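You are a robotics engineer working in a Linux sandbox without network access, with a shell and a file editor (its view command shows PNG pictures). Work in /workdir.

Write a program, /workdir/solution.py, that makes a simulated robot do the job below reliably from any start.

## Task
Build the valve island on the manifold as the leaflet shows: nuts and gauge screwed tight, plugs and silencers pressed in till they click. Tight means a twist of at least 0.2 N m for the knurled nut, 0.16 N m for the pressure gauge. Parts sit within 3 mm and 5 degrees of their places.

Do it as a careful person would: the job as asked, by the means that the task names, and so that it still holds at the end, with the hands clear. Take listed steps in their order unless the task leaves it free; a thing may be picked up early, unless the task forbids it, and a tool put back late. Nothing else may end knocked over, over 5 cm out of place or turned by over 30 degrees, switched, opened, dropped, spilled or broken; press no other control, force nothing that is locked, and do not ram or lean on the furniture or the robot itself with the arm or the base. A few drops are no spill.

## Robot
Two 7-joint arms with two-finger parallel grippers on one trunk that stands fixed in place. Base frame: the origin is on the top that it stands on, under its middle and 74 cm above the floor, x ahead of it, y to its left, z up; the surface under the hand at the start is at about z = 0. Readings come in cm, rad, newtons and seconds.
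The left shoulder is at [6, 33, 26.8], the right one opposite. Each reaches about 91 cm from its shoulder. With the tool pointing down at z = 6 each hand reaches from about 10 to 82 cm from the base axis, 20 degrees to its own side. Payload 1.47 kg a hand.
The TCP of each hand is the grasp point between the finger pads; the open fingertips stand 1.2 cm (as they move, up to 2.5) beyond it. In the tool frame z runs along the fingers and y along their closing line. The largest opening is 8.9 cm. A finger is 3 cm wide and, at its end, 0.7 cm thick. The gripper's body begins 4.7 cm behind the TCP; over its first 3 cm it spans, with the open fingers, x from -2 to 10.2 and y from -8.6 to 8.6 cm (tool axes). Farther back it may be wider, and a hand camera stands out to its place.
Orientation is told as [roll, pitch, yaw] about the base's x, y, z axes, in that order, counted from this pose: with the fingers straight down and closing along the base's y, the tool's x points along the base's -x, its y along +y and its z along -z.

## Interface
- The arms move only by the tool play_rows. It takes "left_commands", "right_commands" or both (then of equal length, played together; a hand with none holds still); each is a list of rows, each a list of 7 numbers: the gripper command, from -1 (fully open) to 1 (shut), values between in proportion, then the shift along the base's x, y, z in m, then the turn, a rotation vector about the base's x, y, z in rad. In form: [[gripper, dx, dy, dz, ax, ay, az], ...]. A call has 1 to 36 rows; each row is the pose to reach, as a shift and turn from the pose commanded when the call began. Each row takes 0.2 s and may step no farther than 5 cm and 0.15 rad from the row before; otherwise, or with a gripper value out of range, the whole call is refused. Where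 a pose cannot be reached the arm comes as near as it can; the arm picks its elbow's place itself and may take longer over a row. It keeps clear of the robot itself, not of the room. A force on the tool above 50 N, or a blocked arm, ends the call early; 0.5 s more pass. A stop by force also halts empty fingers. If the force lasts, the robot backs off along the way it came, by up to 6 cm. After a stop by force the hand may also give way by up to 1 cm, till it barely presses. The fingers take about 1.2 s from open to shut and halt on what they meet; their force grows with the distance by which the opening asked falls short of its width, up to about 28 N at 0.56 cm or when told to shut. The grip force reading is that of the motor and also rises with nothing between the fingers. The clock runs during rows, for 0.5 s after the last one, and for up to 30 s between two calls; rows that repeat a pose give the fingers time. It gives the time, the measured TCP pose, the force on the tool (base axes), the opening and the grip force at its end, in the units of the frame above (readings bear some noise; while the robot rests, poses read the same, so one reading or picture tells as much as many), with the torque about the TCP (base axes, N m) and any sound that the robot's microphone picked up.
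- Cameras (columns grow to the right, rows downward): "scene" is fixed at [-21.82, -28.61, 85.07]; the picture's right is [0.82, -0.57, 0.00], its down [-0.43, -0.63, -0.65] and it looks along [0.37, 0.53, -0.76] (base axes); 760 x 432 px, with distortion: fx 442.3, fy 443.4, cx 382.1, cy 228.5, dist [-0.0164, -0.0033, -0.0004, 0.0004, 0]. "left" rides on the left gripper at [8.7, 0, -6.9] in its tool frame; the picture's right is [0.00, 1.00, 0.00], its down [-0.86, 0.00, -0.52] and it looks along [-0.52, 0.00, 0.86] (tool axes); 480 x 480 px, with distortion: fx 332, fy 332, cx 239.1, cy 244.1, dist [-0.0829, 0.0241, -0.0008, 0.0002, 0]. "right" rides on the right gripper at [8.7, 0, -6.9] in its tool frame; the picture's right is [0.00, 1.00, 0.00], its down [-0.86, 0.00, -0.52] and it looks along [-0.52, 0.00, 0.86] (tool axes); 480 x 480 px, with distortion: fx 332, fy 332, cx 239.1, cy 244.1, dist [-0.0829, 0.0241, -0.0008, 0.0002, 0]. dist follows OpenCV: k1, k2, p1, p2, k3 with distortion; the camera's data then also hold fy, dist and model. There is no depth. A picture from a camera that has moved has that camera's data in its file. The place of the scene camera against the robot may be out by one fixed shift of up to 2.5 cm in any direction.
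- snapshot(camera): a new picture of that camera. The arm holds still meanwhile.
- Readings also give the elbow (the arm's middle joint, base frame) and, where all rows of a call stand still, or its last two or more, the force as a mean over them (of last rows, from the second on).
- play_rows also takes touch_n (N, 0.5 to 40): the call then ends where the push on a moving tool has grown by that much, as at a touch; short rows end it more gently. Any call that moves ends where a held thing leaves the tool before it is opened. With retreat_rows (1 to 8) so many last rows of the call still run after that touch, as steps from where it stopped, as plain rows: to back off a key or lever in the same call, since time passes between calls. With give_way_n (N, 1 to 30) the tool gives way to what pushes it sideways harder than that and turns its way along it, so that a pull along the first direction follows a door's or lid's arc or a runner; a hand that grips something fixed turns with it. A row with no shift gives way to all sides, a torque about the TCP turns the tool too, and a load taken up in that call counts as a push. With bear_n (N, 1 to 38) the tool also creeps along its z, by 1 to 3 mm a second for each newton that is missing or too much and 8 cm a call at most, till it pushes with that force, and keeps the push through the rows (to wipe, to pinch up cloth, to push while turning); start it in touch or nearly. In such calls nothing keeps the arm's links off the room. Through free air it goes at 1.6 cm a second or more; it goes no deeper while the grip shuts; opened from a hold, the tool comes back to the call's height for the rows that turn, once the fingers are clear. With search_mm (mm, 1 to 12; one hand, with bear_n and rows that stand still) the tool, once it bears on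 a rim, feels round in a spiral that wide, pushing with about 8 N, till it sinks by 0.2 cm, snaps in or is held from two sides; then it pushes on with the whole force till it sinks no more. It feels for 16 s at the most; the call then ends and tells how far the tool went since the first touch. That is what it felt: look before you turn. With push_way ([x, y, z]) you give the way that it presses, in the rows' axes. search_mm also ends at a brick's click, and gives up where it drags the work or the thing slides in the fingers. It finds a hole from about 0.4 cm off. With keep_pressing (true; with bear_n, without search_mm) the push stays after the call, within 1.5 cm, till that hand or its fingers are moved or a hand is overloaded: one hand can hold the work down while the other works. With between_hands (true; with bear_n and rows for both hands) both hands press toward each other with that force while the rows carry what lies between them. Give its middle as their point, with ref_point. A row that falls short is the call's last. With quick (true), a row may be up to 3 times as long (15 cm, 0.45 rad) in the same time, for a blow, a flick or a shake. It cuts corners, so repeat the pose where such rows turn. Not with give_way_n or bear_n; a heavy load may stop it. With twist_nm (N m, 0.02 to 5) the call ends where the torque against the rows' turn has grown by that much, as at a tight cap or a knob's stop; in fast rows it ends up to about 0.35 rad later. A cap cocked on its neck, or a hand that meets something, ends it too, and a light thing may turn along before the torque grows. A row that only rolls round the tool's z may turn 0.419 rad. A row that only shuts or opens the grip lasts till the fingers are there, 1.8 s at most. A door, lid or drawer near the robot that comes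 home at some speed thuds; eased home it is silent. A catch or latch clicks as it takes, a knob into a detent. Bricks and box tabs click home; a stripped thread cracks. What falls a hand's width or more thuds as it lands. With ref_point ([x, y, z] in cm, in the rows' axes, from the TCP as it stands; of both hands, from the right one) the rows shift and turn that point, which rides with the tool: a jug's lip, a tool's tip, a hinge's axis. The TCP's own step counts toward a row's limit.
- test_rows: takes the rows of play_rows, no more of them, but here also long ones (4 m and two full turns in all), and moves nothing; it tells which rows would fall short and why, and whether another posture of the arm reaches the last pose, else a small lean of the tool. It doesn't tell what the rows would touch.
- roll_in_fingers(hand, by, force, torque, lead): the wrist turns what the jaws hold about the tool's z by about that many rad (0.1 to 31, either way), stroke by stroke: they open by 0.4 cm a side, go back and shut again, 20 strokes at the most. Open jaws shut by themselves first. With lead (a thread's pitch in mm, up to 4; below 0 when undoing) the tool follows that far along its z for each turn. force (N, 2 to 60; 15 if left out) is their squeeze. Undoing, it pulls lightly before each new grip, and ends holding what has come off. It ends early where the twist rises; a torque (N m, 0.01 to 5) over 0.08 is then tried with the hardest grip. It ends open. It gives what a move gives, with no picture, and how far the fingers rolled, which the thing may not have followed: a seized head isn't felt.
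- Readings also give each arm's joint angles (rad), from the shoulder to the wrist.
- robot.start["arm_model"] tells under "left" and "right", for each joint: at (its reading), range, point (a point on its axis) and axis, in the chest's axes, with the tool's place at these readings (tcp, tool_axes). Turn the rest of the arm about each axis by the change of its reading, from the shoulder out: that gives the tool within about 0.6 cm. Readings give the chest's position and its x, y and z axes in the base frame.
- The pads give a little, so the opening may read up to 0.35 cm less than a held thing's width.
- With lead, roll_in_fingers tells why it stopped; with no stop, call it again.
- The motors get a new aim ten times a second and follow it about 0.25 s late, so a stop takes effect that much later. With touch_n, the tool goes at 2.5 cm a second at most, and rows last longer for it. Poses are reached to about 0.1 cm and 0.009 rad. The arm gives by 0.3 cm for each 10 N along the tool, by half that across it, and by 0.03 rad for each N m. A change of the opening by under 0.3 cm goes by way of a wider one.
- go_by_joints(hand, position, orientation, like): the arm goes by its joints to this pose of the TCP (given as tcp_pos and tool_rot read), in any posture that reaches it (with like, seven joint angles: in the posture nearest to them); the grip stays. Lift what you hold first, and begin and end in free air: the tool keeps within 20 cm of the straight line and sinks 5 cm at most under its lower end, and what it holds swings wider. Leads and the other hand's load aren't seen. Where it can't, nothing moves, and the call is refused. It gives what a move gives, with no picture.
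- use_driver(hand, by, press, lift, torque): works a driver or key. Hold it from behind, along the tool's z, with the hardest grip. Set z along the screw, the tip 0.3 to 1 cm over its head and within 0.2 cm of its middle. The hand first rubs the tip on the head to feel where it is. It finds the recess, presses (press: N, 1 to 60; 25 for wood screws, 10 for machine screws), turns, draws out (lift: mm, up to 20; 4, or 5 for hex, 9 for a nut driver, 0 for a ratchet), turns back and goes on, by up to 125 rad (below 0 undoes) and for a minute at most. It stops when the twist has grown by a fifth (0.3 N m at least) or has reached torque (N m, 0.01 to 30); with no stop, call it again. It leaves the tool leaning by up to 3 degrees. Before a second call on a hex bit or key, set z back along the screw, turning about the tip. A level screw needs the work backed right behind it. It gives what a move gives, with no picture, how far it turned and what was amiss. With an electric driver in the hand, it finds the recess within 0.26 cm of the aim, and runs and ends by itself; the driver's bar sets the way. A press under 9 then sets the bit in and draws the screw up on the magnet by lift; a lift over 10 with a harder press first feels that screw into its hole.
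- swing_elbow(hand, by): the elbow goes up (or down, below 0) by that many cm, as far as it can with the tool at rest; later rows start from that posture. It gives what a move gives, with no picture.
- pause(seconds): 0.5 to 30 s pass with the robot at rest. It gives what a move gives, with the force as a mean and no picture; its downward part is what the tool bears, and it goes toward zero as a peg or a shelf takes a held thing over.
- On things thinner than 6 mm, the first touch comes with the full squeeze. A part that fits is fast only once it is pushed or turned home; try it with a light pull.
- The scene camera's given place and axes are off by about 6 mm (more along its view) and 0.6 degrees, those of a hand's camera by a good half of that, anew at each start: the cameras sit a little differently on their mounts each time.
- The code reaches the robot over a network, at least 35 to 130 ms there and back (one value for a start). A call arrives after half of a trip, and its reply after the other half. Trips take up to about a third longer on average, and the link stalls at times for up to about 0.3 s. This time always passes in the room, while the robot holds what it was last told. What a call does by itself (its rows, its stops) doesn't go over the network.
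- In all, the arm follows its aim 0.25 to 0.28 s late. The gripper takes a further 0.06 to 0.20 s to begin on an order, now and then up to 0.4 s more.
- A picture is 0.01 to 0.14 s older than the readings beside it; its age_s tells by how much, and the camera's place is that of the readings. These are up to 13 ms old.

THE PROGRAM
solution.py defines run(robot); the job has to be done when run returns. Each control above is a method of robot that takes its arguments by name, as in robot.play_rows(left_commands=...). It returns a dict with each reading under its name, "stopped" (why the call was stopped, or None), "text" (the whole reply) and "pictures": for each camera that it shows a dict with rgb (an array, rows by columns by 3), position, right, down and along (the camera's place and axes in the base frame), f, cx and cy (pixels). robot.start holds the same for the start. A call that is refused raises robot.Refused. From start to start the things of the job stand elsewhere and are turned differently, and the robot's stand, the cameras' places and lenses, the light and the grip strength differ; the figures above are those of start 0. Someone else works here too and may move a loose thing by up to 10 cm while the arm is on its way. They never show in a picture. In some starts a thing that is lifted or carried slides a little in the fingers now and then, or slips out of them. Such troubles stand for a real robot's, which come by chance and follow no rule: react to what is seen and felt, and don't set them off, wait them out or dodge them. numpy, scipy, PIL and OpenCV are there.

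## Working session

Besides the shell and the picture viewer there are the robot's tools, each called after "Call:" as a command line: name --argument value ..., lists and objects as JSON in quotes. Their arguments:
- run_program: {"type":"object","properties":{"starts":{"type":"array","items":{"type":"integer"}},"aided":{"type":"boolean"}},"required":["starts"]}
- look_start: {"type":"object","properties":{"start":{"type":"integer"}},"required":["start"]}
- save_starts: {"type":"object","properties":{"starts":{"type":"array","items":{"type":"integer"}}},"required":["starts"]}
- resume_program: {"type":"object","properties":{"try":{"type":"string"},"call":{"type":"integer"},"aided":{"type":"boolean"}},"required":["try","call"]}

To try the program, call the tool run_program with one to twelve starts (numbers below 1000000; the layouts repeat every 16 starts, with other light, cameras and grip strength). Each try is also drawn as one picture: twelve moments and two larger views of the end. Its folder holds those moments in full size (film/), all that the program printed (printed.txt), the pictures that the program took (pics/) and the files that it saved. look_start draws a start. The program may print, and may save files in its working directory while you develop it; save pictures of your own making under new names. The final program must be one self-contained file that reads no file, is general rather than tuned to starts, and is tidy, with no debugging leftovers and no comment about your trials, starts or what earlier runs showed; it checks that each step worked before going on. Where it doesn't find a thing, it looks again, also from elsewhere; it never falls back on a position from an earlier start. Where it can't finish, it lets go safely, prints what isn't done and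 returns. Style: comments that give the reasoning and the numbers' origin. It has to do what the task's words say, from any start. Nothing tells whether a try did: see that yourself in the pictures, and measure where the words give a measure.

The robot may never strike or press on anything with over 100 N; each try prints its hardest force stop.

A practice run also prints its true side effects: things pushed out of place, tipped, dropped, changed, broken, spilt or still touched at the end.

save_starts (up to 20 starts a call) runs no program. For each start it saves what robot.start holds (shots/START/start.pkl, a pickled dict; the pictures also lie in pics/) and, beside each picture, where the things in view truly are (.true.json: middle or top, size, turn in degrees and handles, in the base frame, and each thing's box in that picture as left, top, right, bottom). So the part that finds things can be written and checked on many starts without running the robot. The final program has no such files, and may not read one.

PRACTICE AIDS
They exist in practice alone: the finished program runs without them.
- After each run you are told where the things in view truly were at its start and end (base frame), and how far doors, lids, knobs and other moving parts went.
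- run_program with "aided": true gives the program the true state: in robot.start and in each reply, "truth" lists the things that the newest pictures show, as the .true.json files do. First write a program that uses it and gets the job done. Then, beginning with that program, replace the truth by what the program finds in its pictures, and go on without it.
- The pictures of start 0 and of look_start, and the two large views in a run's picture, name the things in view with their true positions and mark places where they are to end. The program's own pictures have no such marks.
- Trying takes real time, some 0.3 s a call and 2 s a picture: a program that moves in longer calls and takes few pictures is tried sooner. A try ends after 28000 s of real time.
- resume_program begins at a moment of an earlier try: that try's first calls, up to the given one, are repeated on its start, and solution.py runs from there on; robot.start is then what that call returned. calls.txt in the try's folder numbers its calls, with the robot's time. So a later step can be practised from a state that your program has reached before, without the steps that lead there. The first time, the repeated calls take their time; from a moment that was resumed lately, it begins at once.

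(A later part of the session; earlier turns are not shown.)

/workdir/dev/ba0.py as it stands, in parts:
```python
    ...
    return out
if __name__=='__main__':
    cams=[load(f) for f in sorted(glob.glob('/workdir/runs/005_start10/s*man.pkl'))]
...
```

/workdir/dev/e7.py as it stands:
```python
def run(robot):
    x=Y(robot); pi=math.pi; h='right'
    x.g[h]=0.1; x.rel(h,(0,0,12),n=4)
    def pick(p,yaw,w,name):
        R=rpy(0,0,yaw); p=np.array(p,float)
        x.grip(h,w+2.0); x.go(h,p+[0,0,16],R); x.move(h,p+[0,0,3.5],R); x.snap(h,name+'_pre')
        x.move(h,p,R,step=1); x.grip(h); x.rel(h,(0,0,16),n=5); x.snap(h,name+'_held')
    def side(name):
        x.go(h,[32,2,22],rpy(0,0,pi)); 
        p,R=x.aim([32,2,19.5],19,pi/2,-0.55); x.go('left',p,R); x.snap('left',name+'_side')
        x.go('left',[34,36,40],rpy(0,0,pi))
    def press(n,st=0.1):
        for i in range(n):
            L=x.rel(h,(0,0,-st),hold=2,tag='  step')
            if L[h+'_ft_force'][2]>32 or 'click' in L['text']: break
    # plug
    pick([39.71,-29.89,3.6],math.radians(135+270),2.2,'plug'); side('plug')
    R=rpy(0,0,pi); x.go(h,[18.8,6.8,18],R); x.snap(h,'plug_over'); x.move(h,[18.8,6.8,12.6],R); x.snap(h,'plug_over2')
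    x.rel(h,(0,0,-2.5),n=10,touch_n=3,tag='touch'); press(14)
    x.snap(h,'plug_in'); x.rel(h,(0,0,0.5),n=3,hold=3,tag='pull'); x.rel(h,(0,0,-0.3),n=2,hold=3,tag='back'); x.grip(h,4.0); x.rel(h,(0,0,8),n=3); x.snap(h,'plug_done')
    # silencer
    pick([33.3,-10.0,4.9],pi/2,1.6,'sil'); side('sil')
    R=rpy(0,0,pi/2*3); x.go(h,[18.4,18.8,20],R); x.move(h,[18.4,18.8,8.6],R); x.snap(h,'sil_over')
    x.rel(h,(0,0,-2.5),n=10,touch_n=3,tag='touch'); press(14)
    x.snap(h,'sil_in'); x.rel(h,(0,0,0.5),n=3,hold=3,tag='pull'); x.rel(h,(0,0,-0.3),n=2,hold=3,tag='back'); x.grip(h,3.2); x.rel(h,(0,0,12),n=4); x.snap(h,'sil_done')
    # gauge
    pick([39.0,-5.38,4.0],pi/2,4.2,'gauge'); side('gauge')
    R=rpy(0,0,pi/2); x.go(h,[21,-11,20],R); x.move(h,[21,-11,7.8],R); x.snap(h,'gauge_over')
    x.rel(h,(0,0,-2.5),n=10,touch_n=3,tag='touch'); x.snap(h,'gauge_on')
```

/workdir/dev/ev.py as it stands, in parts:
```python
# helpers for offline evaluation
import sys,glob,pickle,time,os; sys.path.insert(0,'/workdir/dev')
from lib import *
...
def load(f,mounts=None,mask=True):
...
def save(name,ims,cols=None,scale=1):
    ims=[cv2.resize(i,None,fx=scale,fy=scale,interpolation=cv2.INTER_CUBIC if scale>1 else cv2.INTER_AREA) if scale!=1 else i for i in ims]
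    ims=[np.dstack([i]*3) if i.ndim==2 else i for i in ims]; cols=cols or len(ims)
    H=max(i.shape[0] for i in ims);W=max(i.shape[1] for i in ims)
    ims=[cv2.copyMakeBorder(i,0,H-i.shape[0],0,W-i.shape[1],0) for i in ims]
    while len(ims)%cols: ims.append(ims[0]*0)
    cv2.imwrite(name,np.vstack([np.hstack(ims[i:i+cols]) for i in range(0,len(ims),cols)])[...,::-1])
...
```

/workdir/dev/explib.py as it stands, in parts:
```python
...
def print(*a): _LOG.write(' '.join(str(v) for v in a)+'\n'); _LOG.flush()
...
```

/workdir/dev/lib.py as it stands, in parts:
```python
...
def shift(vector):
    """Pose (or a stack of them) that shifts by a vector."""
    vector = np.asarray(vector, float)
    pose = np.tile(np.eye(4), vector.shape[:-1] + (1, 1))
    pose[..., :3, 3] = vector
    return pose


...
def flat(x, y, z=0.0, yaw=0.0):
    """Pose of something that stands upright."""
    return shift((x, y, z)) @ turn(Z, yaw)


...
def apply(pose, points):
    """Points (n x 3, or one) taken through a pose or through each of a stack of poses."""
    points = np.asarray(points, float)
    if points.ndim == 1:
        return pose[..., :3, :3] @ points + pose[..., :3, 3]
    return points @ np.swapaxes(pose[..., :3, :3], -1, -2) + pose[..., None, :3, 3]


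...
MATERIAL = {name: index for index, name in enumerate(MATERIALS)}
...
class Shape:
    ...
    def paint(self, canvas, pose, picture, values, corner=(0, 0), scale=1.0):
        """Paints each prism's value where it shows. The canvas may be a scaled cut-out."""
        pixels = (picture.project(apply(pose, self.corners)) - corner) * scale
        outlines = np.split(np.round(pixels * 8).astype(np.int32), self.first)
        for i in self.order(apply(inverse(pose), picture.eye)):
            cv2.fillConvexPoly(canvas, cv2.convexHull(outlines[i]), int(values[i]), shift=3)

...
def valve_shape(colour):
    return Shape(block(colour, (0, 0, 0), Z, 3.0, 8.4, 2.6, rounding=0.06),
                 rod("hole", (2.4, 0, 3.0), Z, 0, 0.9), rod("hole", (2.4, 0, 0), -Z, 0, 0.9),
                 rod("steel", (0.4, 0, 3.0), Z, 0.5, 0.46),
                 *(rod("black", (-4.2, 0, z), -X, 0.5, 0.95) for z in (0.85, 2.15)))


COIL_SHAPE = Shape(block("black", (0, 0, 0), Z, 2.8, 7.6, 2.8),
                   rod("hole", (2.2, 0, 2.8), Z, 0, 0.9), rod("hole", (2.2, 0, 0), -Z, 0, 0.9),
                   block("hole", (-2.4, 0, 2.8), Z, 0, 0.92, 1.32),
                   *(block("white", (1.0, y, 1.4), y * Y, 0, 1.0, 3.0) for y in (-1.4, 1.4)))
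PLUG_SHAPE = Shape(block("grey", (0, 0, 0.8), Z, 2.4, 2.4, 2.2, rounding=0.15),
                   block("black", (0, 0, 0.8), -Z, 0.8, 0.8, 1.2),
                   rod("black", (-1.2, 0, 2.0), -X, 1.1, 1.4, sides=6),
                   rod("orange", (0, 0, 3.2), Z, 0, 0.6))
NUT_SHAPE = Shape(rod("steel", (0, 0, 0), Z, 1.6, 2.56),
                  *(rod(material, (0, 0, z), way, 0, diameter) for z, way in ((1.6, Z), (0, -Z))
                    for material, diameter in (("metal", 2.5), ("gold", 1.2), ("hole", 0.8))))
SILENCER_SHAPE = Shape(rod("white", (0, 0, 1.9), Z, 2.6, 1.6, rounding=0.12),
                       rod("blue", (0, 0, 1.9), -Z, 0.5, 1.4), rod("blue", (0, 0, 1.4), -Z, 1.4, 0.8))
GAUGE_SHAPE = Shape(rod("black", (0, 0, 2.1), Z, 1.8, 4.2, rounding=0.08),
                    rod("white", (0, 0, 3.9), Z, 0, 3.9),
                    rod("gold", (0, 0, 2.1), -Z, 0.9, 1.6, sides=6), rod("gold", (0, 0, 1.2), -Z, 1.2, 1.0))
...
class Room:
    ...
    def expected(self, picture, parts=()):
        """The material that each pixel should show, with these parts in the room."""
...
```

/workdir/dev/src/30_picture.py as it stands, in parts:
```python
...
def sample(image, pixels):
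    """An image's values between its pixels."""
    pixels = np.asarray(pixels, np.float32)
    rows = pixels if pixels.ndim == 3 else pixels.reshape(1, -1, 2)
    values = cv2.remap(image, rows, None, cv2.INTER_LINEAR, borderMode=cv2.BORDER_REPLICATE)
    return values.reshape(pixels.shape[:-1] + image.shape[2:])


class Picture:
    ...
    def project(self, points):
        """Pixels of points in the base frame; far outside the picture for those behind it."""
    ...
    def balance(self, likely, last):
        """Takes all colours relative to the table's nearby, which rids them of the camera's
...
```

View /tmp/a.png

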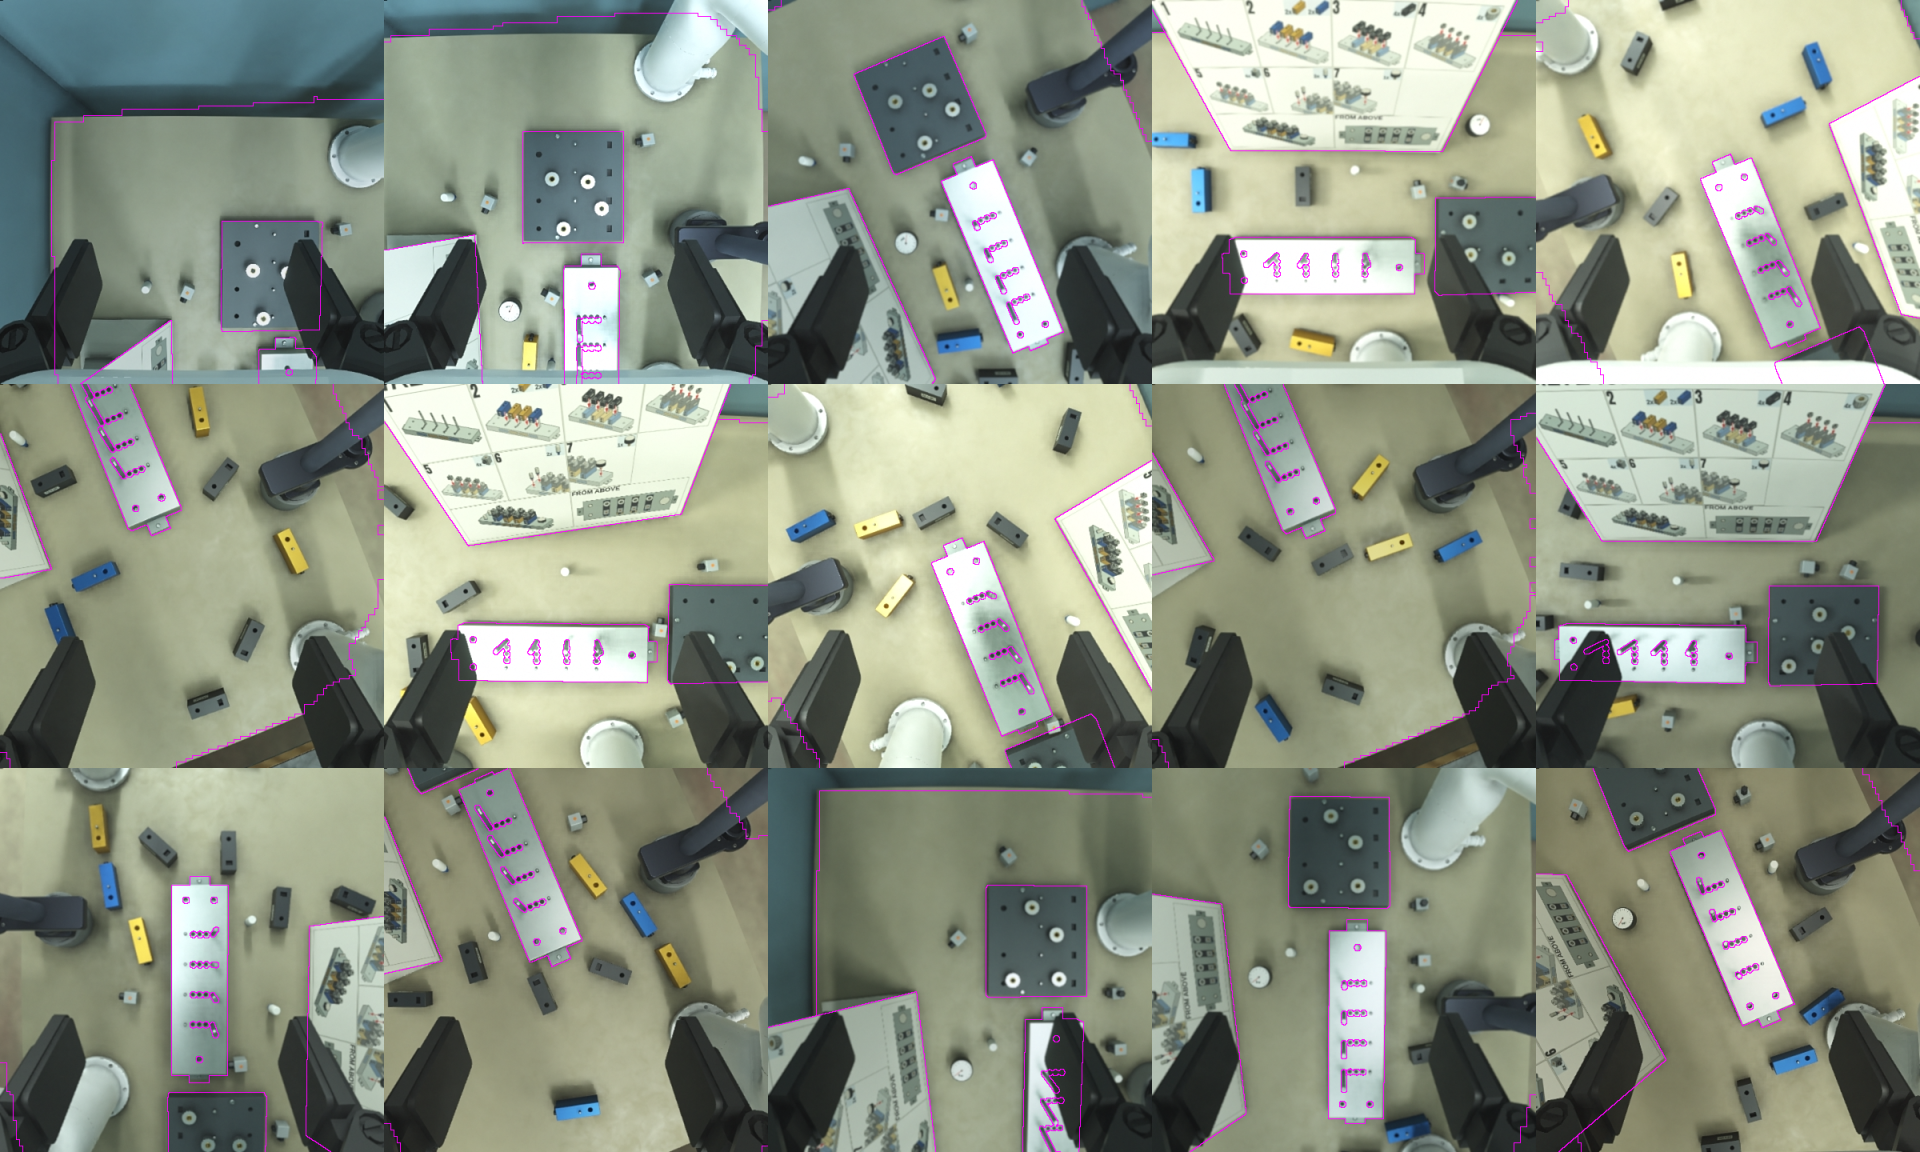

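```bash
cd /workdir; cat > dev/stats.py <<'EOF'
import sys; sys.path.insert(0,'/workdir/dev')
from ev import *
SH={'blue':valve_shape('blue'),'gold':valve_shape('gold'),'coil':COIL_SHAPE,'plug':PLUG_SHAPE,'nut':NUT_SHAPE,'silencer':SILENCER_SHAPE,'gauge':GAUGE_SHAPE}
def key(t): return [k for k in SH if k in t['name']][0]
def true_pose(t):
    s=SH[key(t)]; return flat(*t['centre'][:2],t['foot_top_z'][0],math.radians(t['yaw']+90))@shift(-s.middle*(1,1,0))
def gather(P,R,acc,erode=3):
    canvas=R.expected(P); ids=np.zeros_like(canvas); names={}
    block_=np.zeros_like(canvas)
    for t in sorted([t for t in P.truth if any(k in t['name'] for k in SH)],key=lambda t:-np.linalg.norm(np.array(t['centre'])-P.eye)):
        s=SH[key(t)]; T=true_pose(t)
        if t['tilt']>2: s.paint(block_,T,P,[1]*9); continue
        vals=[]
        for i,pr in enumerate(s.prisms): vals.append(names.setdefault(key(t)+':'+pr.material,len(names)+1))
        s.paint(ids,T,P,vals)
    ok=(P.clear>0)&(cv2.dilate(block_,np.ones((15,15)))==0); K=np.ones((erode,erode))
    for n,v in names.items(): acc.setdefault(n,[]).append(P.colours[(cv2.erode((ids==v).astype(np.uint8),K)>0)&ok])
    near=cv2.dilate((ids>0).astype(np.uint8),np.ones((5,5)))>0
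    for n in('table','paper','plate','metal','steel'):
        m=(cv2.erode((canvas==MATERIAL[n]).astype(np.uint8),np.ones((5,5)))>0)&ok&~near
        acc.setdefault(n,[]).append(P.colours[m][::7])
        if n=='table': acc.setdefault('near',[]).append(P.colours[m&(cv2.dilate(near.astype(np.uint8),np.ones((13,13)))>0)])
def report(acc):
    for n in sorted(acc):
        c=np.vstack(acc[n])
        if len(c)>20: print('%-16s%7d'%(n,len(c)),' | '.join(' '.join('%5.2f'%v for v in np.percentile(c[:,i],(2,16,50,84,98))) for i in range(3)))
if __name__=='__main__':
    cal=pickle.load(open('/tmp/cal15.pkl','rb')); rooms=pickle.load(open('/tmp/room15.pkl','rb')); acc={}
    for k in (16,17,18,19,20,22,23,24,25,26):
        for f in sorted(glob.glob('/workdir/runs/015_start%d/p*over.pkl'%k))[1:5]:
            P=load(f,cal[k][1]); P.balance(rooms[k].expected(P)==0,None); gather(P,rooms[k],acc)
    report(acc)
    ims=[]
    for k,n in((26,1),(16,1),(17,4),(17,0)):
        P=load('/workdir/runs/015_start%d/p%03d_over.pkl'%(k,n),cal[k][1]); T=rooms[k].leaflet
        u,v=np.meshgrid(np.arange(30,-30,-0.2),np.arange(30,-5,-0.2)); im=sample(P.rgb,P.project(apply(T,np.stack([v,u,0*u],-1).reshape(-1,3)).reshape(u.shape+(3,)))).copy(); im[::25]=(255,0,0); im[:,::25]=(255,0,0); ims.append(im)
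    save('/tmp/a.png',ims,4,1.3)
EOF
python dev/stats.py
```

```text
blue:black          756 -1.22 -1.09 -0.88 -0.64 -0.34 | -0.68 -0.38 -0.21 -0.09 -0.02 | -0.08 -0.06 -0.04 -0.01  0.01
blue:blue         52326 -0.92 -0.65 -0.34 -0.09  0.01 | -1.18 -1.15 -1.02 -0.60 -0.25 | -0.07 -0.05 -0.01  0.04  0.09
blue:hole           690 -1.28 -1.12 -0.94 -0.70 -0.45 | -1.34 -1.23 -1.13 -1.02 -0.87 | -0.15 -0.11 -0.05  0.02  0.07
blue:steel          188 -0.43 -0.31 -0.13  0.03  0.16 | -1.01 -0.83 -0.68 -0.57 -0.45 | -0.08 -0.07 -0.05 -0.00  0.03
coil:black        82446 -1.10 -0.72 -0.48 -0.31 -0.19 | -0.26 -0.23 -0.19 -0.11 -0.02 | -0.06 -0.05 -0.04 -0.02  0.00
coil:hole          4403 -1.41 -1.21 -0.97 -0.71 -0.46 | -0.25 -0.23 -0.20 -0.18 -0.16 | -0.08 -0.06 -0.05 -0.03 -0.02
coil:white          903 -0.83 -0.69 -0.56 -0.19  0.23 | -0.16 -0.13 -0.07 -0.05 -0.03 | -0.03 -0.02 -0.00  0.01  0.02
gauge:black          63 -0.86 -0.85 -0.83 -0.81 -0.77 | -0.16 -0.15 -0.14 -0.12 -0.05 | -0.05 -0.05 -0.04 -0.03 -0.02
gold:black          948 -1.20 -1.06 -0.88 -0.67 -0.30 | -0.09 -0.04  0.05  0.23  0.50 | -0.05 -0.03 -0.00  0.04  0.15
gold:gold         44440 -0.75 -0.51 -0.02  0.18  0.29 | -0.00  0.32  0.60  0.72  0.78 | -0.02  0.09  0.18  0.23  0.25
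gold:hole           578 -1.24 -1.02 -0.78 -0.52 -0.26 |  0.51  0.80  0.98  1.11  1.21 |  0.11  0.20  0.26  0.31  0.36
gold:steel          166 -0.42 -0.26 -0.07  0.07  0.17 |  0.09  0.20  0.31  0.48  0.66 |  0.02  0.05  0.10  0.16  0.23
metal             58196 -0.27  0.12  0.30  0.46  0.58 | -0.25 -0.23 -0.20 -0.15 -0.05 | -0.10 -0.08 -0.04 -0.01  0.01
near             329993 -0.39 -0.17 -0.04  0.02  0.06 | -0.02 -0.01  0.00  0.01  0.02 | -0.01 -0.00  0.00  0.01  0.01
nut:hole            676 -1.03 -0.65 -0.42 -0.13  0.40 | -0.14  0.02  0.17  0.26  0.37 | -0.07  0.02  0.07  0.10  0.13
nut:metal          4572 -0.25  0.04  0.18  0.36  0.55 | -0.25 -0.22 -0.19 -0.15 -0.02 | -0.09 -0.06 -0.02 -0.01 -0.00
nut:steel          1877 -0.79 -0.70 -0.58 -0.39  0.38 | -0.29 -0.28 -0.26 -0.23 -0.07 | -0.08 -0.04 -0.03 -0.02 -0.01
paper            132979 -0.57 -0.09  0.22  0.35  0.51 | -0.24 -0.15 -0.13 -0.11  0.02 | -0.08 -0.05 -0.04 -0.02  0.01
plate             33877 -0.73 -0.47 -0.38 -0.26 -0.13 | -0.33 -0.31 -0.29 -0.24 -0.20 | -0.04 -0.03 -0.03 -0.02 -0.01
plug:black         2577 -0.98 -0.84 -0.63 -0.34 -0.10 | -0.24 -0.21 -0.16 -0.07 -0.02 | -0.06 -0.04 -0.03 -0.01  0.00
plug:grey         13894 -0.45 -0.08  0.15  0.24  0.30 | -0.22 -0.21 -0.18 -0.13 -0.04 | -0.05 -0.04 -0.03 -0.02  0.00
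plug:orange         258 -0.01  0.06  0.12  0.20  0.25 | -0.14 -0.02  0.14  0.25  0.39 | -0.08 -0.07 -0.06 -0.04 -0.01
silencer:blue        68 -0.74 -0.66 -0.51 -0.35  0.11 | -0.61 -0.46 -0.30 -0.16 -0.09 | -0.07 -0.06 -0.05 -0.02  0.01
silencer:white     2243 -0.22  0.10  0.28  0.46  0.58 | -0.19 -0.17 -0.14 -0.10 -0.02 | -0.10 -0.07 -0.05 -0.02  0.01
steel              1067 -0.78 -0.52 -0.26  0.05  0.38 | -0.27 -0.25 -0.22 -0.19 -0.15 | -0.07 -0.04 -0.01  0.01  0.03
table            629937 -0.30 -0.04  0.01  0.04  0.09 | -0.06 -0.01  0.00  0.01  0.01 | -0.01 -0.00 -0.00  0.00  0.01
```

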